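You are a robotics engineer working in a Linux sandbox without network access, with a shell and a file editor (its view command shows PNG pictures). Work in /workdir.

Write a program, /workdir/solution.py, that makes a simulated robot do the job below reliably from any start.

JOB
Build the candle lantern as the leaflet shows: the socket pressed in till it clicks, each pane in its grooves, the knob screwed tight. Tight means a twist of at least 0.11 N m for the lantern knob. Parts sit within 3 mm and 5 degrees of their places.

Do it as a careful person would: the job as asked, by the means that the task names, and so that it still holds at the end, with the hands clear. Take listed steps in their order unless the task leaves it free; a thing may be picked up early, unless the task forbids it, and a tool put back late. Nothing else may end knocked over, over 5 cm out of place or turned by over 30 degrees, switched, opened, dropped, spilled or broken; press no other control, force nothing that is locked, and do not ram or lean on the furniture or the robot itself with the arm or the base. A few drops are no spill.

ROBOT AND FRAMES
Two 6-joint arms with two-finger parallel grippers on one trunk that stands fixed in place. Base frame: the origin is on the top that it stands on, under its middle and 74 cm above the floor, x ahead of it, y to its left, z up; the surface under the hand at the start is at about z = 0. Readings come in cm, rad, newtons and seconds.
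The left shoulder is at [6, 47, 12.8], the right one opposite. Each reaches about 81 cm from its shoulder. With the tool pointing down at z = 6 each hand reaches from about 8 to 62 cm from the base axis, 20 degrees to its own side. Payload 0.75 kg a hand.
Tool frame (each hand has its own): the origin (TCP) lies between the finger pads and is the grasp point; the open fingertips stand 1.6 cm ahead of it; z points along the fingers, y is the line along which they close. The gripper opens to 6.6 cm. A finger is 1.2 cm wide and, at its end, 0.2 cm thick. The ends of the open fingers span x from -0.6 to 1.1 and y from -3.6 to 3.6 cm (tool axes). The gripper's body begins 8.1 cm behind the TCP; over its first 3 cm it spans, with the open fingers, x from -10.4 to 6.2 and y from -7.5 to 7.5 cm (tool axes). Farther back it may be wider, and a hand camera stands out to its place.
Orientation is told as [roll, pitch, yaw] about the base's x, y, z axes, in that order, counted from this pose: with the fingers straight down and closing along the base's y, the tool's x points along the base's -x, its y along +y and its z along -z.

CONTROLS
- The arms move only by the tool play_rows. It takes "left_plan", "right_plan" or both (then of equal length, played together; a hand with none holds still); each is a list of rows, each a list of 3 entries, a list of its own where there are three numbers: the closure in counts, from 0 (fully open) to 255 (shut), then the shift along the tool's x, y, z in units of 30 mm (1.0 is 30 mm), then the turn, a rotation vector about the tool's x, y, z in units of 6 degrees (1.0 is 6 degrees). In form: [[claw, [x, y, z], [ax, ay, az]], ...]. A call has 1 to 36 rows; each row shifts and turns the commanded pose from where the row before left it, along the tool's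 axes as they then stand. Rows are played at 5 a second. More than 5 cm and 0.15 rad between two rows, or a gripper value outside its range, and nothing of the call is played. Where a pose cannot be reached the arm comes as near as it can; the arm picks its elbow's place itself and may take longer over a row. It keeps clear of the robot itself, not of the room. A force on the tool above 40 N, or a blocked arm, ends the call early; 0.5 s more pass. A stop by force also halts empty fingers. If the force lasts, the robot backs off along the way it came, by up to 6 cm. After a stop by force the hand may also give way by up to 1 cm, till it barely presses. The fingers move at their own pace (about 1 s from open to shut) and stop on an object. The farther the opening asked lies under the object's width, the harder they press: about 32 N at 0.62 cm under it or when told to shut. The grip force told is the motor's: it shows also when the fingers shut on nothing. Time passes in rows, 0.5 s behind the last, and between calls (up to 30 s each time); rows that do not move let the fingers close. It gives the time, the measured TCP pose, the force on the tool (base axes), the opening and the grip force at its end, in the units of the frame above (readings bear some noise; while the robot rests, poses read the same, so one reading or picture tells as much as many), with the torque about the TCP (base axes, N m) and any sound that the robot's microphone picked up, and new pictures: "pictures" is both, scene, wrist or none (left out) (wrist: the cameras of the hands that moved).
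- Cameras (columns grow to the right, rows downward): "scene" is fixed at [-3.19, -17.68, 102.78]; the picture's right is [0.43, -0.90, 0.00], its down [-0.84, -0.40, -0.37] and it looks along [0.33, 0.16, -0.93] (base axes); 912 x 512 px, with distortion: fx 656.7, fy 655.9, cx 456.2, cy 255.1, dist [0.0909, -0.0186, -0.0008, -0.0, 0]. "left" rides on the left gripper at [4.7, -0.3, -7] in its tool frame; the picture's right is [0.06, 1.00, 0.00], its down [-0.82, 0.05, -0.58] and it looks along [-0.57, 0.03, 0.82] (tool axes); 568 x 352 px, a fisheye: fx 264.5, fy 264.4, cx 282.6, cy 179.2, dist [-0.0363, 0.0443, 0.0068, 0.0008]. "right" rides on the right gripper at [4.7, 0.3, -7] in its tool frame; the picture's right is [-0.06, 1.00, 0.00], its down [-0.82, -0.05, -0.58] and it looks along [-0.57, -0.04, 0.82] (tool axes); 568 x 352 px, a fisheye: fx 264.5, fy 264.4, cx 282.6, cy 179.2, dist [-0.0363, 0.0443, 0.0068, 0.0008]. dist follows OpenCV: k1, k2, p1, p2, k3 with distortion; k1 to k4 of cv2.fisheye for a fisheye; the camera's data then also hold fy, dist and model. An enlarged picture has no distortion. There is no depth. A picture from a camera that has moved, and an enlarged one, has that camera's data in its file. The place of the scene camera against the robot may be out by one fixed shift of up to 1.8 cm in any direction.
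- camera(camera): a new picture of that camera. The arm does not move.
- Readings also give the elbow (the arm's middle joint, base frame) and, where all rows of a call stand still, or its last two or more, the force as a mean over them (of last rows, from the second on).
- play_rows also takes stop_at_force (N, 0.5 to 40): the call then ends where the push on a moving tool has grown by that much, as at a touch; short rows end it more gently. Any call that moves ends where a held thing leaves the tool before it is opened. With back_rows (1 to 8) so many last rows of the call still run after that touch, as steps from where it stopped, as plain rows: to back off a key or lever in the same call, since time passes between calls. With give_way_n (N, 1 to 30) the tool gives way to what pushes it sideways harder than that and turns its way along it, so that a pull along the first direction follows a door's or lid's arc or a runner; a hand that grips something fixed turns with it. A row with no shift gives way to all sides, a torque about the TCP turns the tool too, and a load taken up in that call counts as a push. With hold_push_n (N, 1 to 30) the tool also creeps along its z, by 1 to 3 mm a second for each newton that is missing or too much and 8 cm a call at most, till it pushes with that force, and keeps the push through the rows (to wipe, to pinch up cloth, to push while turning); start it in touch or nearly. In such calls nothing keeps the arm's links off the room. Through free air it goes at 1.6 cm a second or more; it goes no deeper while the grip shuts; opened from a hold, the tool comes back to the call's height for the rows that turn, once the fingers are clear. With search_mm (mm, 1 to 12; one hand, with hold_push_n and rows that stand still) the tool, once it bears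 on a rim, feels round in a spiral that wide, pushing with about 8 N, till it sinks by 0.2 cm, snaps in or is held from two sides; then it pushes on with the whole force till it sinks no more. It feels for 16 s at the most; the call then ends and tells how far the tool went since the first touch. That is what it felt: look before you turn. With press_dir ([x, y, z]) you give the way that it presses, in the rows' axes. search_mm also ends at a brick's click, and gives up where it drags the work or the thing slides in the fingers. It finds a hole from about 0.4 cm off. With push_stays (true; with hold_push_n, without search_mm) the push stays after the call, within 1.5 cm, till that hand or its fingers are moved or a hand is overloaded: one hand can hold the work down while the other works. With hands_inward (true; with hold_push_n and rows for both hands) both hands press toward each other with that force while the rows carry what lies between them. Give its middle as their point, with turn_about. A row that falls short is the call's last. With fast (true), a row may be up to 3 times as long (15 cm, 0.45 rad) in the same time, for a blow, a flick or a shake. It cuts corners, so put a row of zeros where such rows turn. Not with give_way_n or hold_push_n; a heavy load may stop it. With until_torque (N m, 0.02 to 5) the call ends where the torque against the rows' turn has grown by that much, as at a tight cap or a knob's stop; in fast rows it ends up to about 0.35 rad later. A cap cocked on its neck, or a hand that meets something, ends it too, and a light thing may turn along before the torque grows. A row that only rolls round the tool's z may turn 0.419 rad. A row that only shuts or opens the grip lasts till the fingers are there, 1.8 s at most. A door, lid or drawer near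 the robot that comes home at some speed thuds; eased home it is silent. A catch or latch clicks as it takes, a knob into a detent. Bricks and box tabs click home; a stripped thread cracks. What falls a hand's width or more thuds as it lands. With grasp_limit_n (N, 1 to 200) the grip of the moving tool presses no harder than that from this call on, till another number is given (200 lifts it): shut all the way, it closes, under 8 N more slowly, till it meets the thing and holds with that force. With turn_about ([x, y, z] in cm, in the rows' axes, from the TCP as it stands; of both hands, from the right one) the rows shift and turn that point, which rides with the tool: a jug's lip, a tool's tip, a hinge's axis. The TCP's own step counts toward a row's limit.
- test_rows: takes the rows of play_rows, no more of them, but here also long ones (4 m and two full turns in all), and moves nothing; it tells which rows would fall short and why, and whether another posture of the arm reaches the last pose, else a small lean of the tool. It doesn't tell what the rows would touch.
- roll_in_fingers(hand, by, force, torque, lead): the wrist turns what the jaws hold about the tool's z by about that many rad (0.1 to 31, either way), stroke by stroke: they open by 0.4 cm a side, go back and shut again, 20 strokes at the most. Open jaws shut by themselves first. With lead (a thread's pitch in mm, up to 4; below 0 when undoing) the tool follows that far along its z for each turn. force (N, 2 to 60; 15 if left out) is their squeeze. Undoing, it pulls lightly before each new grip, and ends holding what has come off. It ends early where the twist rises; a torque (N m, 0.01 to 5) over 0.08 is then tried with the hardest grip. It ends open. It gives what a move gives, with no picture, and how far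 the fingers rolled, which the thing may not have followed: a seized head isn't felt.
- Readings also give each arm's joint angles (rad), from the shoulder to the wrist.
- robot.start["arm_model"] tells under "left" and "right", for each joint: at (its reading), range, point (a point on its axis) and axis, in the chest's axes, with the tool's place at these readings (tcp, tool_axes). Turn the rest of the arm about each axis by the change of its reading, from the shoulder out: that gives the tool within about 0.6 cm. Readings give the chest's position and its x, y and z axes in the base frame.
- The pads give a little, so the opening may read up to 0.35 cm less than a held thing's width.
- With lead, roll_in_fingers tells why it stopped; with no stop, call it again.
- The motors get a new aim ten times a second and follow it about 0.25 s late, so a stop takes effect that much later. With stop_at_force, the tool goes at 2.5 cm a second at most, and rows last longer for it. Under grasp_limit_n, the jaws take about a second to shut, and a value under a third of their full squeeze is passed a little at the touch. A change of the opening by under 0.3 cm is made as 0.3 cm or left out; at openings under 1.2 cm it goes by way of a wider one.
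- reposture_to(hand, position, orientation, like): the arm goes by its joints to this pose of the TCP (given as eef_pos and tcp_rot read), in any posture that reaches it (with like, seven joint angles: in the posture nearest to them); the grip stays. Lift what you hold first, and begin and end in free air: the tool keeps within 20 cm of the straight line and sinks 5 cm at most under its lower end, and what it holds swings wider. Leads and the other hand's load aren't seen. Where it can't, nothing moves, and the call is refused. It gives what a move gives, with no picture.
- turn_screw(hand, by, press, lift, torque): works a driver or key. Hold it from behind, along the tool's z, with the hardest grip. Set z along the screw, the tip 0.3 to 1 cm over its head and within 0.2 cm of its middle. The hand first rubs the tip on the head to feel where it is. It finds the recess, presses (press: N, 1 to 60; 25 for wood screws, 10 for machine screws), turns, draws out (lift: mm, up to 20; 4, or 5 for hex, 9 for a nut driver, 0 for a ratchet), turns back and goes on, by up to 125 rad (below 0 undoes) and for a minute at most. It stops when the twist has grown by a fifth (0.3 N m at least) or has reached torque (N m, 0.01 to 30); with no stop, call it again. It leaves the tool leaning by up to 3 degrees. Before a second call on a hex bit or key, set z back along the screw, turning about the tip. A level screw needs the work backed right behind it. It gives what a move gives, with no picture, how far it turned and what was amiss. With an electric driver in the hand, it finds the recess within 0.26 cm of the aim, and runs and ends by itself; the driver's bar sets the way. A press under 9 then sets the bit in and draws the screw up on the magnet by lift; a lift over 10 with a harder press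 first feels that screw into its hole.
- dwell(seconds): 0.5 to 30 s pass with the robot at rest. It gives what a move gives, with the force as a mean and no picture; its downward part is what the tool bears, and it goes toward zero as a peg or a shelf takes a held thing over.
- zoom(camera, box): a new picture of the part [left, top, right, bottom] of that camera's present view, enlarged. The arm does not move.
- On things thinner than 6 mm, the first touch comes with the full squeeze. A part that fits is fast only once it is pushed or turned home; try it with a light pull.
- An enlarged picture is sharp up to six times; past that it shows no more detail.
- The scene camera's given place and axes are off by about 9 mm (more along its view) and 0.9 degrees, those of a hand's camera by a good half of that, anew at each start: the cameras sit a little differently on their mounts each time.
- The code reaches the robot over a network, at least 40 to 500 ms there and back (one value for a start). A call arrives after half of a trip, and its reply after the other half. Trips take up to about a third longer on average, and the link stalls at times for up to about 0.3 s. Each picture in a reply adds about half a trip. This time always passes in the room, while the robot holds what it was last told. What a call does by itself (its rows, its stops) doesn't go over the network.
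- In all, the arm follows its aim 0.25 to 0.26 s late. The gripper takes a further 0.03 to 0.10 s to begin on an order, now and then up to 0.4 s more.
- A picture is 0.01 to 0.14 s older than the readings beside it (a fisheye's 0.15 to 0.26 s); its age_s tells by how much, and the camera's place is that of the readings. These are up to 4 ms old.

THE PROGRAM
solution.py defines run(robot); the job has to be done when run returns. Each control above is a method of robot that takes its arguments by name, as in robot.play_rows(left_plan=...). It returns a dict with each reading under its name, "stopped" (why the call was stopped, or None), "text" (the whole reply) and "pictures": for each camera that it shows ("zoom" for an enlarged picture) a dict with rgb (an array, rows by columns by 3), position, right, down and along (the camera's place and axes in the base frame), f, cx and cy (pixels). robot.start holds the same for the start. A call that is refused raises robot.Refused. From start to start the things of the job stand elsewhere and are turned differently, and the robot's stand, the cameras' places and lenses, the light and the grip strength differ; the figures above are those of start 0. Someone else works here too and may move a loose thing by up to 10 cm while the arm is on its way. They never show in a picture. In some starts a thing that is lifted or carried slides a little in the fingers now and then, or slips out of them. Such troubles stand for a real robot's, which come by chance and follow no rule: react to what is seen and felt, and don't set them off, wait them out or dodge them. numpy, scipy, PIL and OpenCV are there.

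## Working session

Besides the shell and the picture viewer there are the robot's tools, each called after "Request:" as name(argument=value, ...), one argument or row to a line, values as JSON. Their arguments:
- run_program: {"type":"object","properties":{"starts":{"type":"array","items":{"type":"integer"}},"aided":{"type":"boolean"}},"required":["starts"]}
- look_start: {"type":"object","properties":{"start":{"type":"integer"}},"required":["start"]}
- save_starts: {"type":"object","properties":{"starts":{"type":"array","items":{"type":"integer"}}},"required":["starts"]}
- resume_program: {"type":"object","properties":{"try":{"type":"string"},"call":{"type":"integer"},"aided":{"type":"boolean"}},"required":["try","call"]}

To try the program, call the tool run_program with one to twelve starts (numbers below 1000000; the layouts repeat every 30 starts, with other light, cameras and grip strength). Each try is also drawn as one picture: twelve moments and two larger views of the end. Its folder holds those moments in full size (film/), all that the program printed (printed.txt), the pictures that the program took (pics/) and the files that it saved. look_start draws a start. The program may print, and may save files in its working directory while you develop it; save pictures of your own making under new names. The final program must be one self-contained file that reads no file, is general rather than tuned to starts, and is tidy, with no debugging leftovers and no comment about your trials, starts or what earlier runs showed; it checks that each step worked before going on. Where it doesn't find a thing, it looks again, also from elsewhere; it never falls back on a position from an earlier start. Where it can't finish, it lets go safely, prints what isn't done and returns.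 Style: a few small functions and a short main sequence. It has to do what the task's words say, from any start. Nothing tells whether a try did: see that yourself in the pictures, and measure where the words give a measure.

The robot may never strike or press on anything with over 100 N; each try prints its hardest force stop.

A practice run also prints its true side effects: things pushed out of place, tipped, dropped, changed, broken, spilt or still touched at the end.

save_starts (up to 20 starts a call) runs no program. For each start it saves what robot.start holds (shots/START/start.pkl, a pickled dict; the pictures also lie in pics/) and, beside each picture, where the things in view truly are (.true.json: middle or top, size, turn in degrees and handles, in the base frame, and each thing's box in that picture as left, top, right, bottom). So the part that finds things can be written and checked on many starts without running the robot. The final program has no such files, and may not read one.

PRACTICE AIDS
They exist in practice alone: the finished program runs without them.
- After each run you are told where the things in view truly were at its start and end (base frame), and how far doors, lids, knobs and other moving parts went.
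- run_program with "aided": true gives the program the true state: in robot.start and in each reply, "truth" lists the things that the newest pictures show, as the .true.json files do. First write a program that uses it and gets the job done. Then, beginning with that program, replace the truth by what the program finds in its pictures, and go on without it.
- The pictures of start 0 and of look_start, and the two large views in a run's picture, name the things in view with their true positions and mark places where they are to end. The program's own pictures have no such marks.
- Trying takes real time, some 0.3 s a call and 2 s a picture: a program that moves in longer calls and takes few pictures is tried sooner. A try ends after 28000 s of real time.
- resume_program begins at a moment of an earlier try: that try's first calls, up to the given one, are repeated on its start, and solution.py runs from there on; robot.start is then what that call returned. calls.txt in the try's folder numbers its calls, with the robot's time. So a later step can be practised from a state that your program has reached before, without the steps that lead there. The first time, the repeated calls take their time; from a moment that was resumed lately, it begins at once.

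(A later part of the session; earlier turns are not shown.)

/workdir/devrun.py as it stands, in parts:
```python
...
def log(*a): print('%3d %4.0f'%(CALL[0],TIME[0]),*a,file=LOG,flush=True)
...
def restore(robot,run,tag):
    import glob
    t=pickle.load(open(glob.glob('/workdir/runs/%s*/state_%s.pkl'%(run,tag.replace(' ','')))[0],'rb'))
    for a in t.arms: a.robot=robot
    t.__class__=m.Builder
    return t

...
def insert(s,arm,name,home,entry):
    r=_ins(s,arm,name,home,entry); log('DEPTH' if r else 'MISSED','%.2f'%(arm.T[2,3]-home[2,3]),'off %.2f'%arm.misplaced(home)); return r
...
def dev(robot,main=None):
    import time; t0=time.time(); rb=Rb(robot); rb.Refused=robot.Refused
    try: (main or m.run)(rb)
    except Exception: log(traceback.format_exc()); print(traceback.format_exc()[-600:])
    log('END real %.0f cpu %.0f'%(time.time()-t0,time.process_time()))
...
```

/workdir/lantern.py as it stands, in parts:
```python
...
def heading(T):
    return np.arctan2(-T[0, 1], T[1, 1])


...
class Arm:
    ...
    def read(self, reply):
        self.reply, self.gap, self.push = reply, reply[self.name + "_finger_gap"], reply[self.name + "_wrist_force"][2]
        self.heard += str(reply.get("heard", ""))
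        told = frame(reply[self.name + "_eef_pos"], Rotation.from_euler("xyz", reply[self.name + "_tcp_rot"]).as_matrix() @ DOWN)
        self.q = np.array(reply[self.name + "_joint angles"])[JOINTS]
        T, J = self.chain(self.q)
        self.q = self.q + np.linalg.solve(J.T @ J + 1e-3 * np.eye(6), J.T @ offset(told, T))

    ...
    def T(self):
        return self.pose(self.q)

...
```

Request:
run_program(
  starts=[107,108,109,110,111,112,113,114,115,116,117,118],
)

```text
start 107: the program ran to its end; ended at 1406 s after 655 calls; force stops 0; side effects: none; picture: runs/052_start107/film.png
truly, at the start (base frame, cm): lantern base middle [20.0, -11.1, 1.1], turned -61.0 degrees; votive candle middle [39.5, -20.0, 2.9], turned 20.0 degrees; grooved post middle [25.5, 23.9, 5.5], turned 90.0 degrees; amber pane middle [38.5, 23.8, 4.4], turned 0.0 degrees; grooved post middle [25.5, 19.3, 5.5], turned 90.0 degrees; amber pane middle [38.5, 19.4, 4.4], turned 0.0 degrees; grooved post middle [25.5, 14.7, 5.5], turned 90.0 degrees; amber pane middle [38.5, 14.8, 4.4], turned 0.0 degrees; grooved post middle [25.5, 10.1, 5.5], turned 90.0 degrees; amber pane middle [38.5, 10.0, 4.4], turned 0.0 degrees; crown frame middle [18.8, -29.3, 0.9], turned -129.0 degrees; lantern roof middle [46.0, -53.1, 3.4], turned 96.0 degrees; copper cowl middle [43.0, -5.1, 0.8], turned -59.0 degrees; candle socket middle [34.1, -0.6, 1.3], turned -99.0 degrees; lantern knob middle [31.9, -10.6, 1.2], turned -146.0 degrees; lantern leaflet middle [58.5, -18.5, 13.3], turned -90.0 degrees
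truly, at the end (base frame, cm): lantern base middle [13.1, 18.3, 1.1], turned -30.0 degrees; grooved post middle [18.6, 19.8, 6.0], turned 150.0 degrees; amber pane middle [16.6, 16.3, 6.1], turned -120.0 degrees; amber pane middle [15.2, 21.8, 6.1], turned -30.0 degrees; grooved post middle [14.6, 12.8, 6.0], turned 59.0 degrees; crown frame middle [12.5, 18.6, 11.5], turned 149.0 degrees; lantern roof middle [12.3, 18.8, 15.1], turned -121.0 degrees; copper cowl middle [12.2, 18.9, 16.9], turned 29.0 degrees; lantern knob middle [12.0, 19.0, 18.8], turned -180.0 degrees; pouring pan middle [26.5, 49.0, 1.1], turned -90.0 degrees; wick bridge middle [34.5, 49.0, 0.8], turned -90.0 degrees; thumb nut middle [42.0, 58.0, 0.8], turned -90.0 degrees; thumb nut middle [42.0, 51.0, 0.8], turned -90.0 degrees; mould base middle [30.5, 77.0, 7.6], turned -90.0 degrees; mould leaflet middle [58.3, 77.0, 13.3], turned -90.0 degrees
candle: the candle does not go in
crown: the crown does not go in
roof: the roof is not where it was
knob: the knob did not come tight
Stopped: no sight of the knob. Not done: knob

start 108: the program ran to its end; ended at 1378 s after 640 calls; force stops 0; side effects: none; picture: runs/052_start108/film.png
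truly, at the start (base frame, cm): lantern base middle [25.9, 5.9, 1.1], turned -96.0 degrees; votive candle middle [41.1, -4.2, 2.9], turned 178.0 degrees; grooved post middle [25.5, 33.9, 5.5], turned 90.0 degrees; amber pane middle [38.5, 33.8, 4.4], turned 0.0 degrees; grooved post middle [25.5, 29.3, 5.5], turned 90.0 degrees; amber pane middle [38.5, 29.4, 4.4], turned 0.0 degrees; grooved post middle [25.5, 24.7, 5.5], turned 90.0 degrees; amber pane middle [38.5, 24.8, 4.4], turned 0.0 degrees; grooved post middle [25.5, 20.1, 5.5], turned 90.0 degrees; amber pane middle [38.5, 20.0, 4.4], turned 0.0 degrees; crown frame middle [13.6, -15.1, 0.9], turned 77.0 degrees; lantern roof middle [28.8, -34.0, 3.4], turned -113.0 degrees; copper cowl middle [40.9, -40.4, 0.8], turned 55.0 degrees; candle socket middle [40.6, 2.9, 1.3], turned 167.0 degrees; lantern knob middle [37.2, -13.4, 1.2], turned 141.0 degrees; lantern leaflet middle [58.7, 3.5, 13.3], turned -90.0 degrees
truly, at the end (base frame, cm): lantern base middle [12.5, 17.0, 1.1], turned -123.0 degrees; votive candle middle [12.5, 17.0, 4.3], turned -67.0 degrees; grooved post middle [18.0, 18.1, 6.0], turned 147.0 degrees; amber pane middle [15.8, 14.8, 6.1], turned -124.0 degrees; grooved post middle [11.3, 22.6, 6.0], turned -124.0 degrees; amber pane middle [14.7, 20.3, 6.1], turned -34.0 degrees; grooved post middle [6.9, 15.9, 6.0], turned -33.0 degrees; amber pane middle [9.1, 19.3, 6.1], turned -124.0 degrees; grooved post middle [13.6, 11.4, 6.0], turned 57.0 degrees; amber pane middle [10.2, 13.7, 6.1], turned -34.0 degrees; crown frame middle [12.5, 17.0, 11.1], turned 57.0 degrees; lantern roof middle [12.5, 17.0, 14.7], turned -123.0 degrees; copper cowl middle [12.5, 16.9, 16.5], turned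 80.0 degrees; candle socket middle [12.5, 17.0, 2.3], turned -166.0 degrees; lantern knob middle [12.5, 17.0, 18.4], turned 118.0 degrees; pouring pan middle [26.5, 59.0, 1.1], turned -90.0 degrees
candle: the candle does not go in
candle: the candle does not go in
candle: the candle does not go in
post 2: the post 2 does not go in
post 2: the post 2 does not go in
The lantern is built.

start 109: the program ran to its end; ended at 1298 s after 545 calls; force stops 0; side effects: none; picture: runs/052_start109/film.png
truly, at the start (base frame, cm): lantern base middle [27.4, 6.3, 1.1], turned -64.0 degrees; votive candle middle [37.5, -20.7, 2.9], turned -52.0 degrees; grooved post middle [25.5, 33.9, 5.5], turned 90.0 degrees; amber pane middle [38.5, 33.8, 4.4], turned 0.0 degrees; grooved post middle [25.5, 29.3, 5.5], turned 90.0 degrees; amber pane middle [38.5, 29.4, 4.4], turned 0.0 degrees; grooved post middle [25.5, 24.7, 5.5], turned 90.0 degrees; amber pane middle [38.5, 24.8, 4.4], turned 0.0 degrees; grooved post middle [25.5, 20.1, 5.5], turned 90.0 degrees; amber pane middle [38.5, 20.0, 4.4], turned 0.0 degrees; crown frame middle [19.8, -18.3, 0.9], turned 148.0 degrees; lantern roof middle [24.0, -38.1, 3.4], turned -51.0 degrees; copper cowl middle [57.4, -31.3, 0.8], turned 21.0 degrees; candle socket middle [41.3, -0.6, 1.3], turned -79.0 degrees; lantern knob middle [41.8, -27.8, 1.2], turned 21.0 degrees; lantern leaflet middle [61.1, -2.1, 13.3], turned -85.0 degrees
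truly, at the end (base frame, cm): lantern base middle [13.0, 18.0, 1.1], turned -125.0 degrees; votive candle middle [13.0, 18.0, 4.3], turned -113.0 degrees; grooved post middle [14.0, 12.4, 6.0], turned 55.0 degrees; amber pane middle [10.7, 14.7, 6.1], turned -35.0 degrees; grooved post middle [18.6, 19.0, 6.0], turned 145.0 degrees; amber pane middle [16.2, 15.7, 6.1], turned -125.0 degrees; grooved post middle [11.9, 23.6, 6.0], turned -124.0 degrees; amber pane middle [15.3, 21.3, 6.1], turned -35.0 degrees; grooved post middle [7.4, 17.0, 6.0], turned -34.0 degrees; amber pane middle [9.7, 20.3, 6.1], turned -125.0 degrees; crown frame middle [13.0, 18.0, 11.1], turned 145.0 degrees; lantern roof middle [13.0, 18.0, 14.7], turned -34.0 degrees; copper cowl middle [13.0, 17.9, 16.5], turned 48.0 degrees; candle socket middle [13.0, 18.0, 2.3], turned -36.0 degrees; lantern knob middle [13.0, 18.0, 18.4], turned 6.0 degrees; pouring pan middle [26.5, 59.0, 1.1], turned -90.0 degrees
socket: the socket is not where it was
The lantern is built.

start 110: the program ran to its end; ended at 1235 s after 568 calls; force stops 0; side effects: none; picture: runs/052_start110/film.png
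truly, at the start (base frame, cm): lantern base middle [25.2, -12.0, 1.1], turned 102.0 degrees; votive candle middle [41.0, -2.8, 2.9], turned 157.0 degrees; grooved post middle [25.5, 28.9, 5.5], turned 90.0 degrees; amber pane middle [38.5, 28.8, 4.4], turned 0.0 degrees; grooved post middle [25.5, 24.3, 5.5], turned 90.0 degrees; amber pane middle [38.5, 24.4, 4.4], turned 0.0 degrees; grooved post middle [25.5, 19.7, 5.5], turned 90.0 degrees; amber pane middle [38.5, 19.8, 4.4], turned 0.0 degrees; grooved post middle [25.5, 15.1, 5.5], turned 90.0 degrees; amber pane middle [38.5, 15.0, 4.4], turned 0.0 degrees; crown frame middle [27.6, -28.1, 0.9], turned -102.0 degrees; lantern roof middle [30.0, -50.5, 3.4], turned 79.0 degrees; copper cowl middle [40.6, 6.3, 0.8], turned 174.0 degrees; candle socket middle [59.4, 22.1, 1.3], turned 16.0 degrees; lantern knob middle [44.8, -31.7, 1.2], turned -41.0 degrees; lantern leaflet middle [60.1, -7.8, 13.3], turned -96.0 degrees
truly, at the end (base frame, cm): lantern base middle [12.4, 16.9, 1.1], turned 58.0 degrees; votive candle middle [12.4, 16.9, 4.3], turned 95.0 degrees; grooved post middle [13.6, 11.4, 6.0], turned 58.0 degrees; amber pane middle [10.2, 13.5, 6.1], turned -32.0 degrees; grooved post middle [17.9, 18.2, 6.0], turned 148.0 degrees; amber pane middle [15.8, 14.8, 6.1], turned -122.0 degrees; grooved post middle [11.1, 22.5, 6.0], turned -123.0 degrees; amber pane middle [14.5, 20.3, 6.1], turned -32.0 degrees; grooved post middle [6.8, 15.7, 6.0], turned -32.0 degrees; amber pane middle [9.0, 19.1, 6.1], turned -122.0 degrees; crown frame middle [12.4, 16.9, 11.1], turned -122.0 degrees; lantern roof middle [12.4, 16.8, 14.7], turned 58.0 degrees; copper cowl middle [12.4, 16.7, 16.5], turned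 141.0 degrees; candle socket middle [12.4, 16.9, 2.3], turned -31.0 degrees; lantern knob middle [12.4, 16.8, 18.4], turned -19.0 degrees; wick bridge middle [34.5, 54.0, 0.8], turned -90.0 degrees
The lantern is built.

start 111: the program ran to its end; ended at 1317 s after 571 calls; force stops 0; side effects: none; picture: runs/052_start111/film.png
truly, at the start (base frame, cm): lantern base middle [19.7, -14.5, 1.1], turned -51.0 degrees; votive candle middle [33.7, -5.5, 2.9], turned 100.0 degrees; grooved post middle [25.5, 23.9, 5.5], turned 90.0 degrees; amber pane middle [38.5, 23.8, 4.4], turned 0.0 degrees; grooved post middle [25.5, 19.3, 5.5], turned 90.0 degrees; amber pane middle [38.5, 19.4, 4.4], turned 0.0 degrees; grooved post middle [25.5, 14.7, 5.5], turned 90.0 degrees; amber pane middle [38.5, 14.8, 4.4], turned 0.0 degrees; grooved post middle [25.5, 10.1, 5.5], turned 90.0 degrees; amber pane middle [38.5, 10.0, 4.4], turned 0.0 degrees; crown frame middle [50.5, -45.6, 0.9], turned -117.0 degrees; lantern roof middle [31.1, -38.8, 3.4], turned 67.0 degrees; copper cowl middle [37.3, -25.8, 0.8], turned 156.0 degrees; candle socket middle [16.7, 28.7, 1.3], turned 102.0 degrees; lantern knob middle [20.0, -41.4, 1.2], turned -102.0 degrees; lantern leaflet middle [58.4, -13.0, 13.3], turned -90.0 degrees
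truly, at the end (base frame, cm): lantern base middle [6.8, 19.9, 1.1], turned -42.0 degrees; votive candle middle [6.8, 19.9, 4.3], turned 98.0 degrees; grooved post middle [12.4, 20.2, 6.0], turned 138.0 degrees; amber pane middle [9.8, 17.2, 6.1], turned -132.0 degrees; grooved post middle [6.5, 25.6, 6.0], turned -132.0 degrees; amber pane middle [9.5, 22.8, 6.1], turned -43.0 degrees; grooved post middle [1.1, 19.6, 6.0], turned -42.0 degrees; amber pane middle [3.9, 22.6, 6.1], turned -133.0 degrees; grooved post middle [7.1, 14.2, 6.0], turned 47.0 degrees; amber pane middle [4.1, 16.9, 6.1], turned -42.0 degrees; crown frame middle [6.8, 19.9, 11.1], turned -42.0 degrees; lantern roof middle [6.8, 19.9, 14.7], turned 139.0 degrees; copper cowl middle [6.8, 19.8, 16.5], turned -163.0 degrees; candle socket middle [6.8, 19.9, 2.3], turned 87.0 degrees; lantern knob middle [6.8, 19.9, 18.4], turned -74.0 degrees; pouring pan middle [26.5, 49.0, 1.1], turned -90.0 degrees
roof: the roof is not where it was
roof: a part slipped from the fingers
The lantern is built.

start 112: the program ran to its end; ended at 1366 s after 587 calls; force stops 0; side effects: none; picture: runs/052_start112/film.png
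truly, at the start (base frame, cm): lantern base middle [16.3, -25.6, 1.1], turned -142.0 degrees; votive candle middle [13.7, 11.2, 2.9], turned 83.0 degrees; grooved post middle [20.5, 18.9, 5.5], turned 90.0 degrees; amber pane middle [33.5, 18.8, 4.4], turned 0.0 degrees; grooved post middle [20.5, 14.3, 5.5], turned 90.0 degrees; amber pane middle [33.5, 14.4, 4.4], turned 0.0 degrees; grooved post middle [20.5, 9.7, 5.5], turned 90.0 degrees; amber pane middle [33.5, 9.8, 4.4], turned 0.0 degrees; grooved post middle [20.5, 5.1, 5.5], turned 90.0 degrees; amber pane middle [33.5, 5.0, 4.4], turned 0.0 degrees; crown frame middle [34.9, -34.3, 0.9], turned 67.0 degrees; lantern roof middle [23.9, -52.4, 3.4], turned -108.0 degrees; copper cowl middle [31.2, -13.6, 0.8], turned -28.0 degrees; candle socket middle [7.6, 17.8, 1.3], turned 24.0 degrees; lantern knob middle [35.7, -51.1, 1.2], turned -128.0 degrees; lantern leaflet middle [56.3, -16.8, 13.3], turned -85.0 degrees
truly, at the end (base frame, cm): lantern base middle [43.2, 33.7, 1.1], turned -64.0 degrees; grooved post middle [45.0, 39.1, 6.0], turned -153.0 degrees; grooved post middle [37.8, 35.5, 6.0], turned -63.0 degrees; amber pane middle [41.4, 37.3, 6.1], turned 26.0 degrees; grooved post middle [41.4, 28.3, 6.0], turned 27.0 degrees; amber pane middle [39.6, 32.0, 6.1], turned -64.0 degrees; crown frame middle [43.2, 33.7, 11.1], turned 27.0 degrees; lantern roof middle [43.2, 33.7, 14.7], turned 26.0 degrees; copper cowl middle [43.3, 33.7, 16.5], turned 48.0 degrees; candle socket middle [43.2, 33.7, 2.3], turned 97.0 degrees; lantern knob middle [43.2, 33.7, 18.4], turned 22.0 degrees; thumb nut middle [37.0, 53.0, 0.8], turned -90.0 degrees; pouring pan middle [21.5, 44.0, 1.1], turned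 -90.0 degrees; wick bridge middle [29.5, 44.0, 0.8], turned -90.0 degrees; thumb nut middle [37.0, 46.0, 0.8], turned -90.0 degrees; mould leaflet middle [53.3, 72.0, 13.3], turned -90.0 degrees
knob: the knob is not where it was
The lantern is built.

start 113: the program ran to its end; ended at 1519 s after 609 calls; force stops 0; side effects: none; picture: runs/052_start113/film.png
truly, at the start (base frame, cm): lantern base middle [31.2, 7.5, 1.1], turned -41.0 degrees; votive candle middle [12.4, 19.5, 2.9], turned -91.0 degrees; grooved post middle [25.5, 38.9, 5.5], turned 90.0 degrees; amber pane middle [38.5, 38.8, 4.4], turned 0.0 degrees; grooved post middle [25.5, 34.3, 5.5], turned 90.0 degrees; amber pane middle [38.5, 34.4, 4.4], turned 0.0 degrees; grooved post middle [25.5, 29.7, 5.5], turned 90.0 degrees; amber pane middle [38.5, 29.8, 4.4], turned 0.0 degrees; grooved post middle [25.5, 25.1, 5.5], turned 90.0 degrees; amber pane middle [38.5, 25.0, 4.4], turned 0.0 degrees; crown frame middle [28.6, -11.4, 0.9], turned 64.0 degrees; lantern roof middle [23.3, -27.6, 3.4], turned -84.0 degrees; copper cowl middle [34.2, -37.2, 0.8], turned 101.0 degrees; candle socket middle [16.8, 6.4, 1.3], turned -11.0 degrees; lantern knob middle [42.2, -19.8, 1.2], turned 157.0 degrees; lantern leaflet middle [57.2, -4.3, 13.3], turned -94.0 degrees
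truly, at the end (base frame, cm): lantern base middle [5.4, 20.6, 1.1], turned -46.0 degrees; votive candle middle [5.4, 20.6, 4.3], turned -135.0 degrees; grooved post middle [11.1, 20.5, 6.0], turned 134.0 degrees; amber pane middle [8.2, 17.7, 6.1], turned -136.0 degrees; grooved post middle [5.5, 26.3, 6.0], turned -136.0 degrees; grooved post middle [-0.3, 20.7, 6.0], turned -47.0 degrees; amber pane middle [2.6, 23.5, 6.1], turned -136.0 degrees; grooved post middle [5.3, 15.0, 6.0], turned 44.0 degrees; amber pane middle [2.5, 17.8, 6.1], turned -46.0 degrees; crown frame middle [5.4, 20.6, 11.1], turned 44.0 degrees; lantern roof middle [5.4, 20.6, 14.7], turned -45.0 degrees; copper cowl middle [5.4, 20.6, 16.5], turned 147.0 degrees; candle socket middle [5.4, 20.6, 2.3], turned -25.0 degrees; lantern knob middle [5.4, 20.6, 18.4], turned 28.0 degrees; pouring pan middle [26.5, 64.0, 1.1], turned -90.0 degrees; wick bridge middle [34.5, 64.0, 0.8], turned -90.0 degrees
candle: the candle is not where it was
crown: a part slipped from the fingers
roof: a part slipped from the fingers
roof: a part slipped from the fingers
The lantern is built.

start 114: the program ran to its end; ended at 1197 s after 522 calls; force stops 0; side effects: none; picture: runs/052_start114/film.png
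truly, at the start (base frame, cm): lantern base middle [27.9, 1.7, 1.1], turned 173.0 degrees; votive candle middle [34.7, 13.6, 2.9], turned 22.0 degrees; grooved post middle [25.5, 33.9, 5.5], turned 90.0 degrees; amber pane middle [38.5, 33.8, 4.4], turned 0.0 degrees; grooved post middle [25.5, 29.3, 5.5], turned 90.0 degrees; amber pane middle [38.5, 29.4, 4.4], turned 0.0 degrees; grooved post middle [25.5, 24.7, 5.5], turned 90.0 degrees; amber pane middle [38.5, 24.8, 4.4], turned 0.0 degrees; grooved post middle [25.5, 20.1, 5.5], turned 90.0 degrees; amber pane middle [38.5, 20.0, 4.4], turned 0.0 degrees; crown frame middle [33.2, -16.3, 0.9], turned 170.0 degrees; lantern roof middle [46.2, -36.5, 3.4], turned -98.0 degrees; copper cowl middle [19.2, -41.6, 0.8], turned 162.0 degrees; candle socket middle [30.8, 39.3, 1.3], turned -69.0 degrees; lantern knob middle [13.7, -19.0, 1.2], turned 106.0 degrees; lantern leaflet middle [59.2, 0.7, 13.3], turned -101.0 degrees
truly, at the end (base frame, cm): lantern base middle [13.3, 18.9, 1.1], turned 147.0 degrees; votive candle middle [13.3, 18.8, 4.3], turned -118.0 degrees; grooved post middle [18.9, 20.0, 6.0], turned 147.0 degrees; amber pane middle [16.7, 16.7, 6.1], turned -124.0 degrees; grooved post middle [12.2, 24.4, 6.0], turned -124.0 degrees; amber pane middle [15.6, 22.2, 6.1], turned -34.0 degrees; grooved post middle [7.8, 17.8, 6.0], turned -34.0 degrees; amber pane middle [10.0, 21.1, 6.1], turned -124.0 degrees; grooved post middle [14.5, 13.3, 6.0], turned 56.0 degrees; amber pane middle [11.1, 15.5, 6.1], turned -34.0 degrees; crown frame middle [13.3, 18.9, 11.1], turned 146.0 degrees; lantern roof middle [13.4, 18.8, 14.7], turned -124.0 degrees; copper cowl middle [13.4, 18.8, 16.5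], turned -172.0 degrees; candle socket middle [13.3, 18.9, 2.3], turned -151.0 degrees; lantern knob middle [13.4, 18.8, 18.4], turned 54.0 degrees; pouring pan middle [26.5, 59.0, 1.1], turned -90.0 degrees
candle: the candle is not where it was
The lantern is built.

start 115: the program ran to its end; ended at 1438 s after 646 calls; force stops 0; side effects: none; picture: runs/052_start115/film.png
truly, at the start (base frame, cm): lantern base middle [26.1, -12.3, 1.1], turned 5.0 degrees; votive candle middle [42.3, 14.6, 2.9], turned -19.0 degrees; grooved post middle [20.5, 18.9, 5.5], turned 90.0 degrees; amber pane middle [33.5, 18.8, 4.4], turned 0.0 degrees; grooved post middle [20.5, 14.3, 5.5], turned 90.0 degrees; amber pane middle [33.5, 14.4, 4.4], turned 0.0 degrees; grooved post middle [20.5, 9.7, 5.5], turned 90.0 degrees; amber pane middle [33.5, 9.8, 4.4], turned 0.0 degrees; grooved post middle [20.5, 5.1, 5.5], turned 90.0 degrees; amber pane middle [33.5, 5.0, 4.4], turned 0.0 degrees; crown frame middle [3.3, -19.7, 0.9], turned -155.0 degrees; lantern roof middle [29.7, -45.7, 3.4], turned -135.0 degrees; copper cowl middle [24.6, -24.7, 0.8], turned -100.0 degrees; candle socket middle [11.8, 24.1, 1.3], turned -46.0 degrees; lantern knob middle [49.2, -44.4, 1.2], turned -140.0 degrees; lantern leaflet middle [53.0, -13.7, 13.3], turned -87.0 degrees
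truly, at the end (base frame, cm): lantern base middle [1.3, 21.4, 1.1], turned 124.0 degrees; votive candle middle [1.3, 21.4, 4.3], turned -118.0 degrees; grooved post middle [2.4, 26.9, 6.0], turned -146.0 degrees; amber pane middle [4.7, 23.6, 6.1], turned -56.0 degrees; grooved post middle [-4.2, 22.5, 6.0], turned -56.0 degrees; amber pane middle [-0.8, 24.7, 6.1], turned -146.0 degrees; grooved post middle [0.3, 15.8, 6.0], turned 34.0 degrees; amber pane middle [-2.0, 19.1, 6.1], turned -56.0 degrees; grooved post middle [6.9, 20.3, 6.0], turned 124.0 degrees; amber pane middle [3.6, 18.1, 6.1], turned -146.0 degrees; crown frame middle [1.4, 21.4, 11.1], turned 34.0 degrees; lantern roof middle [1.4, 21.3, 14.7], turned -56.0 degrees; copper cowl middle [1.3, 21.3, 16.5], turned -95.0 degrees; candle socket middle [1.3, 21.4, 2.3], turned -155.0 degrees; lantern knob middle [1.4, 21.3, 18.4], turned -75.0 degrees; thumb nut middle [37.0, 53.0, 0.8], turned -90.0 degrees
socket: a part slipped from the fingers
base: the base is not where it was
base: a part slipped from the fingers
base: a part slipped from the fingers
knob: a part slipped from the fingers
The lantern is built.

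start 116: the program ran to its end; ended at 1148 s after 497 calls; force stops 0; side effects: none; picture: runs/052_start116/film.png
truly, at the start (base frame, cm): lantern base middle [34.2, 2.9, 1.1], turned -21.0 degrees; votive candle middle [12.8, 31.1, 2.9], turned -134.0 degrees; grooved post middle [25.5, 33.9, 5.5], turned 90.0 degrees; amber pane middle [38.5, 33.8, 4.4], turned 0.0 degrees; grooved post middle [25.5, 29.3, 5.5], turned 90.0 degrees; amber pane middle [38.5, 29.4, 4.4], turned 0.0 degrees; grooved post middle [25.5, 24.7, 5.5], turned 90.0 degrees; amber pane middle [38.5, 24.8, 4.4], turned 0.0 degrees; grooved post middle [25.5, 20.1, 5.5], turned 90.0 degrees; amber pane middle [38.5, 20.0, 4.4], turned 0.0 degrees; crown frame middle [27.2, -19.6, 0.9], turned -162.0 degrees; lantern roof middle [21.0, -40.5, 3.4], turned -59.0 degrees; copper cowl middle [39.1, -25.1, 0.8], turned -109.0 degrees; candle socket middle [17.7, -4.3, 1.3], turned 15.0 degrees; lantern knob middle [42.5, -32.2, 1.2], turned -5.0 degrees; lantern leaflet middle [60.7, -9.1, 13.3], turned -92.0 degrees
truly, at the end (base frame, cm): lantern base middle [12.5, 17.2, 1.1], turned -126.0 degrees; votive candle middle [12.5, 17.2, 4.3], turned -65.0 degrees; amber pane middle [10.2, 13.9, 6.1], turned -36.0 degrees; grooved post middle [18.1, 18.1, 6.0], turned 144.0 degrees; amber pane middle [15.8, 14.8, 6.1], turned -126.0 degrees; grooved post middle [11.7, 22.8, 6.0], turned -126.0 degrees; amber pane middle [14.9, 20.4, 6.1], turned -36.0 degrees; grooved post middle [6.9, 16.3, 6.0], turned -37.0 degrees; amber pane middle [9.3, 19.6, 6.1], turned -127.0 degrees; crown frame middle [12.6, 17.2, 11.1], turned -126.0 degrees; lantern roof middle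 [12.6, 17.2, 14.7], turned -35.0 degrees; copper cowl middle [12.6, 17.1, 16.5], turned -84.0 degrees; candle socket middle [12.5, 17.2, 2.3], turned 11.0 degrees; lantern knob middle [12.6, 17.2, 18.4], turned -22.0 degrees; pouring pan middle [26.5, 59.0, 1.1], turned -90.0 degrees; wick bridge middle [34.5, 59.0, 0.8], turned -90.0 degrees
The lantern is built.

start 117: the program ran to its end; ended at 1200 s after 527 calls; force stops 0; side effects: none; picture: runs/052_start117/film.png
truly, at the start (base frame, cm): lantern base middle [34.3, 8.4, 1.1], turned -79.0 degrees; votive candle middle [29.7, 41.0, 2.9], turned -133.0 degrees; grooved post middle [25.5, 33.9, 5.5], turned 90.0 degrees; amber pane middle [38.5, 33.8, 4.4], turned 0.0 degrees; grooved post middle [25.5, 29.3, 5.5], turned 90.0 degrees; amber pane middle [38.5, 29.4, 4.4], turned 0.0 degrees; grooved post middle [25.5, 24.7, 5.5], turned 90.0 degrees; amber pane middle [38.5, 24.8, 4.4], turned 0.0 degrees; grooved post middle [25.5, 20.1, 5.5], turned 90.0 degrees; amber pane middle [38.5, 20.0, 4.4], turned 0.0 degrees; crown frame middle [13.3, -23.1, 0.9], turned 119.0 degrees; lantern roof middle [43.8, -41.8, 3.4], turned -127.0 degrees; copper cowl middle [28.8, -8.6, 0.8], turned 160.0 degrees; candle socket middle [19.7, 13.7, 1.3], turned -21.0 degrees; lantern knob middle [25.1, -15.2, 1.2], turned 123.0 degrees; lantern leaflet middle [54.8, -7.7, 13.3], turned -83.0 degrees
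truly, at the end (base frame, cm): lantern base middle [8.2, 20.3, 1.1], turned -135.0 degrees; amber pane middle [5.4, 17.4, 6.1], turned -45.0 degrees; grooved post middle [13.9, 20.3, 6.0], turned 136.0 degrees; amber pane middle [11.1, 17.5, 6.1], turned -135.0 degrees; grooved post middle [8.2, 26.0, 6.0], turned -135.0 degrees; amber pane middle [11.1, 23.1, 6.1], turned -45.0 degrees; grooved post middle [2.5, 20.3, 6.0], turned -45.0 degrees; amber pane middle [5.4, 23.2, 6.1], turned -135.0 degrees; crown frame middle [8.2, 20.3, 11.1], turned 135.0 degrees; lantern roof middle [8.2, 20.3, 14.7], turned -135.0 degrees; copper cowl middle [8.2, 20.2, 16.5], turned 170.0 degrees; candle socket middle [8.2, 20.3, 2.3], turned -16.0 degrees; lantern knob middle [8.2, 20.3, 18.4], turned 104.0 degrees; pouring pan middle [26.5, 59.0, 1.1], turned -90.0 degrees; wick bridge middle [34.5, 59.0, 0.8], turned -90.0 degrees; thumb nut middle [42.0, 61.0, 0.8], turned -90.0 degrees
crown: a part slipped from the fingers
cowl: a part slipped from the fingers
The lantern is built.

start 118: the program ran to its end; ended at 1379 s after 534 calls; force stops 0; side effects: none; picture: runs/052_start118/film.png
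truly, at the start (base frame, cm): lantern base middle [31.8, -10.8, 1.1], turned -82.0 degrees; votive candle middle [36.4, -23.1, 2.9], turned -11.0 degrees; grooved post middle [25.5, 28.9, 5.5], turned 90.0 degrees; amber pane middle [38.5, 28.8, 4.4], turned 0.0 degrees; grooved post middle [25.5, 24.3, 5.5], turned 90.0 degrees; amber pane middle [38.5, 24.4, 4.4], turned 0.0 degrees; grooved post middle [25.5, 19.7, 5.5], turned 90.0 degrees; amber pane middle [38.5, 19.8, 4.4], turned 0.0 degrees; grooved post middle [25.5, 15.1, 5.5], turned 90.0 degrees; amber pane middle [38.5, 15.0, 4.4], turned 0.0 degrees; crown frame middle [17.4, -27.5, 0.9], turned 28.0 degrees; lantern roof middle [27.7, -43.6, 3.4], turned -22.0 degrees; copper cowl middle [33.1, -31.6, 0.8], turned -95.0 degrees; candle socket middle [33.3, 8.7, 1.3], turned 142.0 degrees; lantern knob middle [12.9, -7.3, 1.2], turned -22.0 degrees; lantern leaflet middle [57.0, -9.0, 13.3], turned -82.0 degrees
truly, at the end (base frame, cm): lantern base middle [13.0, 18.2, 1.1], turned -122.0 degrees; votive candle middle [13.0, 18.2, 4.3], turned -74.0 degrees; grooved post middle [14.3, 12.7, 6.0], turned 58.0 degrees; amber pane middle [10.9, 14.8, 6.1], turned -32.0 degrees; grooved post middle [18.5, 19.5, 6.0], turned 148.0 degrees; amber pane middle [16.4, 16.1, 6.1], turned -122.0 degrees; grooved post middle [11.7, 23.7, 6.0], turned -122.0 degrees; amber pane middle [15.1, 21.6, 6.1], turned -32.0 degrees; grooved post middle [7.5, 16.9, 6.0], turned -32.0 degrees; amber pane middle [9.6, 20.4, 6.1], turned -122.0 degrees; crown frame middle [13.0, 18.2, 11.1], turned 58.0 degrees; lantern roof middle [13.0, 18.2, 14.7], turned -31.0 degrees; copper cowl middle [13.1, 18.2, 16.5],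 turned -81.0 degrees; candle socket middle [13.0, 18.2, 2.3], turned 123.0 degrees; lantern knob middle [13.0, 18.2, 18.4], turned -29.0 degrees; pouring pan middle [26.5, 54.0, 1.1], turned -90.0 degrees
crown: a part slipped from the fingers
The lantern is built.
```

```bash
cd /workdir; python tmp/sum.py 052_start107;  python tmp/sum.py 052_start108; awk '/PICK pane 4/{f=1} f' runs/052_start107/log.txt | awk '/PICK cowl/{exit} 1' | grep -v " land\| lean \| free" | cut -c1-170 | tail -62
```

```text
052_start107 |base |sock -0.03 snap |candR |cand MISS@128(1.83,0.07) !!@129 'the candle does not go in') left [12.51 17.37 9.58] 3.42 -0.17 |post1 -0.12 |post2 -0.15 |post3 -0.11 |post4 -0.12 L0.02 |pane1 -0.02 L0.01 |pane2 -0.04 L0.03 |pane3 -0.05 L0.03 |pane4 -0.01 L0.01 |crowR |crow MISS@379(0.57,0.24) !!@380 'the crown does not go in') left [15.76 21.05 14.5 ] 2.83 -0.22 flat |roofR |roof !!@418 'the roof is not where it was') left [21.19 -3.97 6.8 ] 5.2 |roofR |roof 0.10 flat |cowlR |cowl -0.13 |knobR |knob -0.10 r7.50 r7.50 r7.50 r7.50 r7.50 STOP@571 roll_in_fingers the grip shut on nothing r2.09S !!@573 'the knob did not come tight') left [13.16 17.9 21.9 ] 4.6 655 1406 END real 1445 cpu 79
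052_start108 |base |sock snap -0.12 |candR |cand MISS@134(1.86,0.06) !!@135 'the candle does not go in') left [12.75 17.79 9.2 ] 3.43 MISS@146(1.88,0.04) !!@147 'the candle does not go in') left [13.52 18.14 9.15] 3.43 MISS@157(1.83,0.03) !!@158 'the candle does not go in') left [13.48 17.99 9.16] 3.43 -0.12 |post1 -0.09 |post2 MISS@220(1.59,0.22) !!@221 'the post 2 does not go in') left [11.9 23.53 12.99] 1.5 MISS@237(1.55,0.17) !!@238 'the post 2 does not go in') left [11.78 23.64 12.95] 1.5 -0.10 |post3 -0.12 |post4 -0.08 L0.03 |pane1 -0.02 L0.02 |pane2 -0.12 L0.04 |pane3 -0.11 L0.01 |pane4 0.01 L0.02 |crowR |crow 0.01 flat |roofR |roof -0.01 flat |cowlR |cowl -0.11 |knobR |knob -0.12 r7.50 r7.50 r7.50 r7.50 r7.50 r2.07S r0.47S flat flat 640 1378 END real 1361 cpu 83
347  665 SAVED crown call 347
347  665 PICK crown right [ 18.48 -28.69   0.  ]
351  676 fit#96 measure crown p [ 18.44 -28.57   0.05] d [-0.04  0.12  0.05] [ 0.47  0.24 -0.31] match 0.90 seen 0.90 f 515
355  682 fit#97 measure crown p [ 18.6  -28.61   0.02] d [ 0.16 -0.04 -0.03] [ 0.03  0.22 -0.09] match 0.91 seen 0.82 f 215
356  683  push right miss [0.01 0.07 0.06] F [-0.5, -0.7, 1.6]
357  684  grip right 2.87 28.2 [ 21.94 -31.06   1.96]
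360  692  push right miss [ 0.01 -0.02  0.27] F [-0.9, -1.9, 10.9]
362  695 PICK crown left [21.01 -3.03 -0.  ]
366  708 fit#98 measure crown p [21.39 -4.42  0.23] d [ 0.39 -1.38  0.23] [-0.99 -0.26  0.29] match 0.86 seen 0.88 f 472
369  711 fit#99 measure crown p [21.25 -4.48  0.22] d [-0.14 -0.06 -0.  ] [-0.39  0.02  0.03] match 0.90 seen 0.82 f 213
370  713  push left miss [ 0.17  0.12 -0.08] F [0.2, 0.5, 2.3]
371  714  grip left 2.87 27.9 [23.67 -0.91  2.06]
374  720 fit#100 inspect crown p [0.04 0.   0.09] d [0.04 0.   0.09] [ 0.93 -0.39 -0.23] match 0.74 seen 0.70 f 192
375  720 fit#101 sight  p [13.19 17.67  0.21] d [-0.16 -0.15 -0.05] [ 0.01  0.03 -0.22] match 0.87 seen 0.26 f 335
377  724 fit#102 sight  p [13.26 17.77  0.17] d [ 0.06  0.1  -0.04] [-0.01  0.    0.01] match 0.78 seen 0.13 f 348
379  728  sink dz 0.47 F [-1.4, 2.2, 13.7] turn [ 11.04 -10.24   2.91] tq [0.11 0.21 0.02]
379  728 MISSED 0.57 off 0.24
380  730  push left miss [ 0.09 -0.09  0.41] F [0.7, 1.1, -3.3]
380  730 TROUBLE crown Trouble('the crown does not go in') left [15.76 21.05 14.5 ] 2.83
380  730 SAVED trouble380 call 380
381  731  push left miss [0.07 0.02 0.25] F [0.7, -1.4, -3.7]
383  738 fit#103 inspect crown p [-0.   -0.01  0.59] d [-0.   -0.01  0.59] [ 0.12 -0.07 -0.04] match 0.84 seen 0.70 f 193
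384  738 fit#104 sight  p [13.07 17.45  0.41] d [-0.18 -0.32  0.24] [-0.54  0.34  0.24] match 0.79 seen 0.26 f 343
386  742 fit#105 sight  p [13.14 17.74  0.38] d [-0.01  0.16 -0.03] [-0.  0.  0.] match 0.90 seen 0.12 f 361
390  750  sink dz 0.05 F [-0.3, -0.3, 1.3] turn [-0.25  0.26  0.  ] tq [ 0.03 -0.02  0.04]
391  751  push left miss [ 0.03 -0.07  0.28] F [0.2, 1.4, 9.3]
391  751 DEPTH -0.22 off 0.11
394  754 fit#106 lies_flat crown p [13.24 17.87 10.42] d [ 0.1   0.13 -0.16] [-0.14 -0.13 -0.17] match 0.81 seen 0.91 f 434
394  754 FLAT crown True
394  754 SAVED roof call 394
394  754 PICK roof right [ 46.11 -52.91  -0.  ]
398  767 fit#107 measure roof p [ 46.   -53.17   0.04] d [-0.11 -0.26  0.04] [ 0.8   0.34 -0.18] match 1.00 seen 1.00 f 529
402  772 fit#108 measure roof p [ 46.03 -53.32   0.01] d [ 0.03 -0.15 -0.03] [ 0.25  0.17 -0.15] match 0.98 seen 0.89 f 354
403  774  push right miss [ 0.02  0.09 -0.03] F [-0.2, 0.2, 2.0]
404  775  grip right 3.08 28.1 [ 46.25 -53.42   4.55]
407  786  push right miss [ 0.25 -0.01  0.33] F [0.4, -1.1, 5.4]
409  789 PICK roof left [20.77 -2.51  0.  ]
413  802 fit#109 measure roof p [21.3  -3.76  0.32] d [ 0.52 -1.26  0.32] [ 0.08 -0.37  1.02] match 1.00 seen 1.00 f 496
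418  810 fit#110 measure roof p [21.06 -3.96  0.33] d [-0.24 -0.2   0.01] [-0.   -0.01 -0.02] match 0.03 seen 0.89 f 334
418  810 TROUBLE roof Trouble('the roof is not where it was') left [21.19 -3.97  6.8 ] 5.2
418  810 SAVED trouble418 call 418
420  812  push left miss [ 0.15  0.12 -0.33] F [0.4, -1.9, -2.7]
423  816 PICK roof right [ 18.02 -12.36   0.  ]
427  827 fit#111 measure roof p [ 17.25 -11.37   0.21] d [-0.76  0.99  0.21] [ 0.4   2.23 -0.33] match 0.70 seen 1.00 f 523
430  830 fit#112 measure roof p [ 17.23 -11.2    0.04] d [-0.02  0.17 -0.17] [-0.04  0.02 -0.36] match 0.96 seen 0.90 f 356
431  832  push right miss [-0.05 -0.15 -0.01] F [0.3, -0.7, 2.1]
432  833  grip right 3.08 27.5 [ 17.24 -11.12   4.6 ]
435  840  push right miss [0.06 0.08 0.32] F [-0.2, -2.6, 8.5]
437  843 PICK roof left [20.59 -2.4   0.  ]
441  856 fit#113 measure roof p [21.11 -3.79  0.28] d [ 0.52 -1.39  0.28] [ 0.11 -0.4   0.73] match 1.00 seen 1.00 f 496
446  863 fit#114 measure roof p [20.93 -3.86  0.29] d [-0.18 -0.07  0.01] [ 0.06 -0.17 -0.19] match 0.99 seen 0.90 f 328
447  865  push left miss [0.18 0.13 0.09] F [0.2, -0.6, 1.8]
448  866  grip left 3.08 28.2 [21.01 -4.01  4.93]
451  872 fit#115 inspect roof p [-0.04 -0.01 -0.04] d [-0.04 -0.01 -0.04] [-0.15 -0.34  0.42] match 0.95 seen 0.82 f 296
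452  872 fit#116 sight  p [13.31 18.02  0.05] d [ 0.17  0.29 -0.33] [ 0.14  0.02 -0.18] match 0.81 seen 0.54 f 234
454  875 fit#117 sight  p [13.3  17.83  0.13] d [-0.01 -0.15  0.07] [-0.02  0.01 -0.05] match 0.93 seen 0.40 f 298
461  890  sink dz 0.24 F [-0.4, -0.1, 10.0] turn [-2.11 -5.1   0.87] tq [-0.18  0.1   0.01]
462  891  push left miss [-0.   -0.22  0.6 ] F [0.2, 1.0, 17.3]
462  891 DEPTH 0.10 off 0.30
465  895 fit#118 lies_flat roof p [13.43 17.84 11.63] d [0.12 0.03 0.16] [-0.1  -0.14  0.22] match 1.00 seen 1.00 f 467
465  895 FLAT roof True
465  895 SAVED cowl call 465
```

```bash
cd /workdir; awk '/PICK knob left/{f=1} f' runs/052_start107/log.txt | cut -c1-200 | head -34; grep -n "roll_in" runs/052_start107/calls.txt | cut -c1-300 | tail -3; ls runs/052_start107/film
```

```text
523 1013 PICK knob left [14.67 -0.56  0.  ]
527 1028 fit#128 measure knob p [15.13 -2.    0.37] d [ 0.46 -1.44  0.37] [-0.01 -0.01  0.  ] match 0.71 seen 1.00 f 961
530 1033  land left n 2 miss 0.060 dz -0.10
531 1033 fit#129 measure knob p [15.04 -2.    0.4 ] d [-0.08  0.    0.02] [ 0.01 -0.05 -0.01] match 0.62 seen 1.00 f 972
532 1035  push left miss [ 0.02 -0.02  0.15] F [0.5, -0.9, 2.3]
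533 1036  push left miss [0.03 0.01 0.12] F [-0.2, -0.4, 0.8]
534 1037  grip left 2.51 28.6 [15.08 -2.    2.57]
537 1043 fit#130 inspect knob p [-0.11 -0.01  0.08] d [-0.11 -0.01  0.08] [-0.19  3.84 -0.07] match 0.68 seen 0.71 f 1000
538 1043 fit#131 sight  p [13.33 17.68  0.38] d [-0.01 -0.1   0.15] [-0.04  0.04  0.02] match 0.99 seen 0.76 f 434
538 1043  lean left [2.02 1.05 1.16]
539 1046  land left n 1 miss 0.242 dz -0.19
540 1046 fit#132 sight  p [13.36 17.8   0.31] d [ 0.01  0.1  -0.07] [-0.01  0.02 -0.04] match 1.00 seen 0.79 f 401
540 1046  lean left [1.99 1.06 1.29]
542 1050  land left n 2 miss 0.010 dz -0.09
542 1050  free 1.2
543 1052  sink dz 0.45 F [0.0, -0.1, 12.4] turn [ -3.61 -11.09   2.89] tq [0.04 0.04 0.03]
544 1053  push left miss [ 0.02 -0.13  0.4 ] F [-1.1, 0.9, 9.3]
544 1053 DEPTH -0.10 off 0.15
545 1082 TEXT roll_in_fingers [13.28, 17.58, 19.93] fingers rolled: 7.505 | strokes: 4
551 1094  land left n 4 miss 0.038 dz -0.07
552 1123 TEXT roll_in_fingers [13.54, 17.83, 20.22] fingers rolled: 7.505 | strokes: 4
555 1129  land left n 1 miss 0.034 dz -0.33
556 1159 TEXT roll_in_fingers [13.4, 17.93, 19.8] fingers rolled: 7.505 | strokes: 4
561 1169  land left n 3 miss 0.076 dz -0.02
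562 1198 TEXT roll_in_fingers [13.41, 17.72, 19.99] fingers rolled: 7.505 | strokes: 4
565 1204  land left n 1 miss 0.063 dz -0.33
566 1234 TEXT roll_in_fingers [13.41, 17.73, 19.49] fingers rolled: 7.505 | strokes: 4
570 1242  land left n 2 miss 0.035 dz 0.00
571 1272 STOPPED roll_in_fingers the grip shut on nothing
571 1272 TEXT roll_in_fingers [13.64, 17.69, 19.81] fingers rolled: 2.094 | strokes: 3 | stopped: the grip shut on nothing
573 1277 TROUBLE knob Trouble('the knob did not come tight') left [13.16 17.9  21.9 ] 4.6
573 1277 SAVED trouble573 call 573
575 1279  push left miss [ 0.05 -0.04 -0.28] F [-1.1, 2.7, -2.1]
655 1406 END real 1445 cpu 79
562:562 1198.4 s roll_in_fingers
566:566 1234.4 s roll_in_fingers
571:571 1272.0 s roll_in_fingers
00_0s.png
01_39s.png
02_101s.png
03_155s.png
04_217s.png
05_320s.png
06_454s.png
07_625s.png
08_856s.png
09_1000s.png
10_1198s.png
11_1406s.png
```

View /workdir/runs/052_start107/film.png

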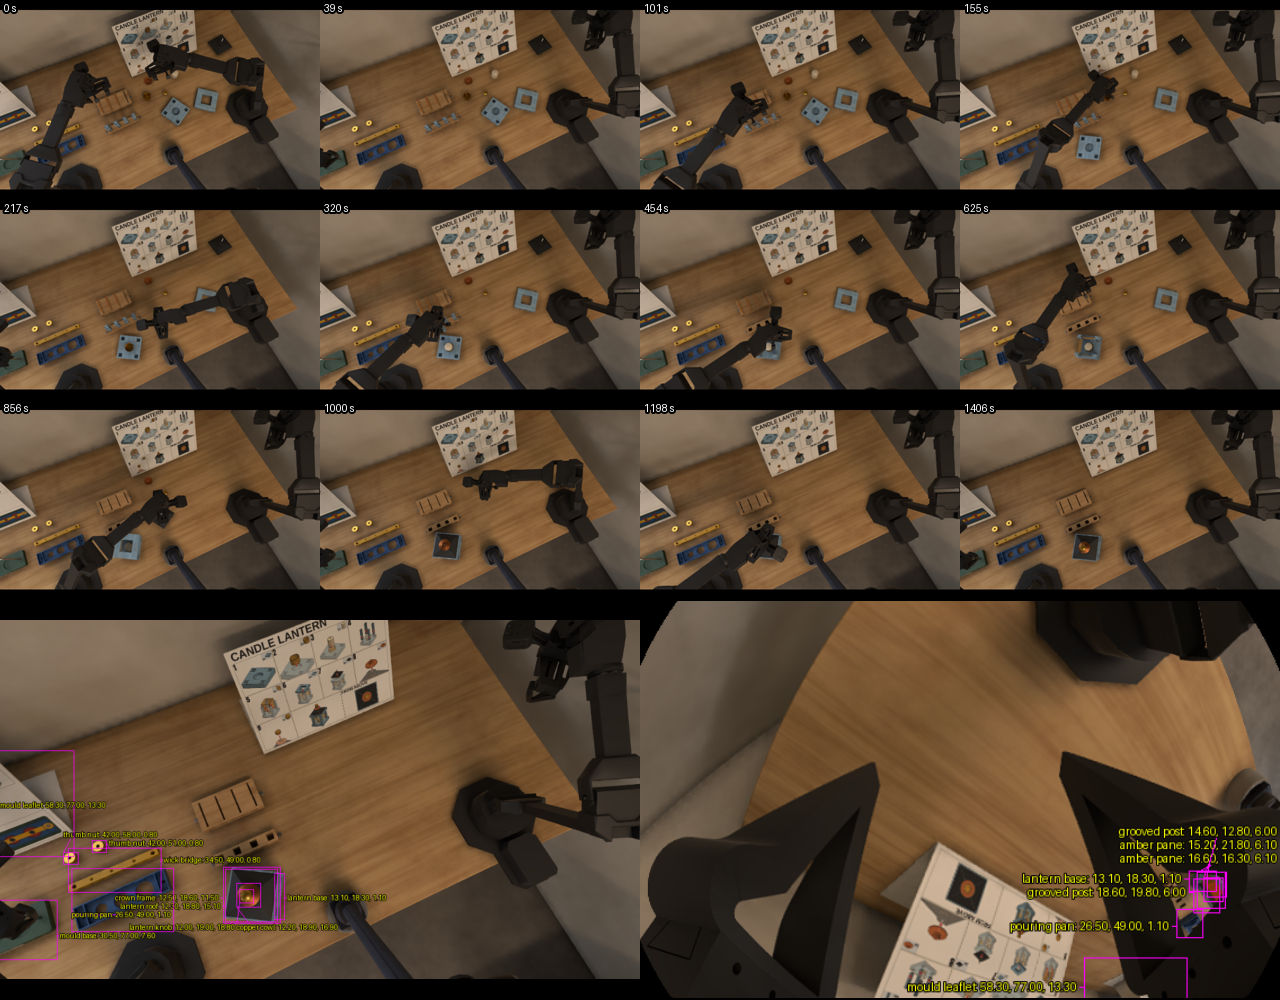

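```bash
cd /workdir
cat > solution.py <<'E'
import sys; sys.path.insert(0, '/workdir')
from devrun import dev, restore, m, log, np, cv2
def shot(robot,tag):
    p=robot.zoom(camera='left',box=[183,60,383,260])['pictures']['zoom']; cv2.imwrite(tag+'.png',p['rgb'][...,::-1])
def main(robot):
    t=restore(robot,'052_start107','trouble573'); a=t.left; a.read(robot.start); a.aim=a.q; a.claw=255*(1-4.6/6.6)
    log('base',t.where['base'][:3,3],'T',a.T[:3,3],m.heading(a.T),a.q)
    shot(robot,'s0')
    for k in range(3):
        a.read(robot.roll_in_fingers(hand='left',by=1.0,force=15,torque=0.16,lead=1)); log('T',a.T[:3,3],m.heading(a.T),a.gap,a.q); shot(robot,'s%d'%(k+1))
def run(robot): dev(robot,main)
E
```

```text
(no output)
```

Request:
resume_program(
  try="052_start107",
  call=570,
)

```text
start 107: the program ran to its end; ended at 1271 s after 7 calls; force stops 0; side effects: none; picture: runs/053_start107/film.png
truly, at the start (base frame, cm): lantern base middle [20.0, -11.1, 1.1], turned -61.0 degrees; votive candle middle [39.5, -20.0, 2.9], turned 20.0 degrees; grooved post middle [25.5, 23.9, 5.5], turned 90.0 degrees; amber pane middle [38.5, 23.8, 4.4], turned 0.0 degrees; grooved post middle [25.5, 19.3, 5.5], turned 90.0 degrees; amber pane middle [38.5, 19.4, 4.4], turned 0.0 degrees; grooved post middle [25.5, 14.7, 5.5], turned 90.0 degrees; amber pane middle [38.5, 14.8, 4.4], turned 0.0 degrees; grooved post middle [25.5, 10.1, 5.5], turned 90.0 degrees; amber pane middle [38.5, 10.0, 4.4], turned 0.0 degrees; crown frame middle [18.8, -29.3, 0.9], turned -129.0 degrees; lantern roof middle [46.0, -53.1, 3.4], turned 96.0 degrees; copper cowl middle [43.0, -5.1, 0.8], turned -59.0 degrees; candle socket middle [34.1, -0.6, 1.3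], turned -99.0 degrees; lantern knob middle [31.9, -10.6, 1.2], turned -146.0 degrees; lantern leaflet middle [58.5, -18.5, 13.3], turned -90.0 degrees
truly, at the end (base frame, cm): lantern base middle [13.2, 18.3, 1.1], turned -30.0 degrees; votive candle middle [13.2, 18.3, 4.3], turned 139.0 degrees; grooved post middle [18.7, 19.8, 6.0], turned 149.0 degrees; amber pane middle [16.6, 16.4, 6.1], turned -120.0 degrees; grooved post middle [11.7, 23.9, 6.0], turned -121.0 degrees; amber pane middle [15.2, 21.8, 6.1], turned -30.0 degrees; grooved post middle [7.6, 16.9, 6.0], turned -31.0 degrees; amber pane middle [9.7, 20.4, 6.1], turned -121.0 degrees; grooved post middle [14.6, 12.8, 6.0], turned 60.0 degrees; amber pane middle [11.1, 14.9, 6.1], turned -31.0 degrees; crown frame middle [13.1, 18.4, 11.1], turned 150.0 degrees; lantern roof middle [13.2, 18.4, 14.7], turned -120.0 degrees; copper cowl middle [13.3, 18.4, 16.5], turned 29.0 degrees; candle socket middle [13.2, 18.3, 2.3], turned 171.0 degrees; lantern knob middle [13.2, 18.4, 18.4], turned -178.0 degrees; pouring pan middle [26.5, 49.0, 1.1], turned -90.0 degrees
```

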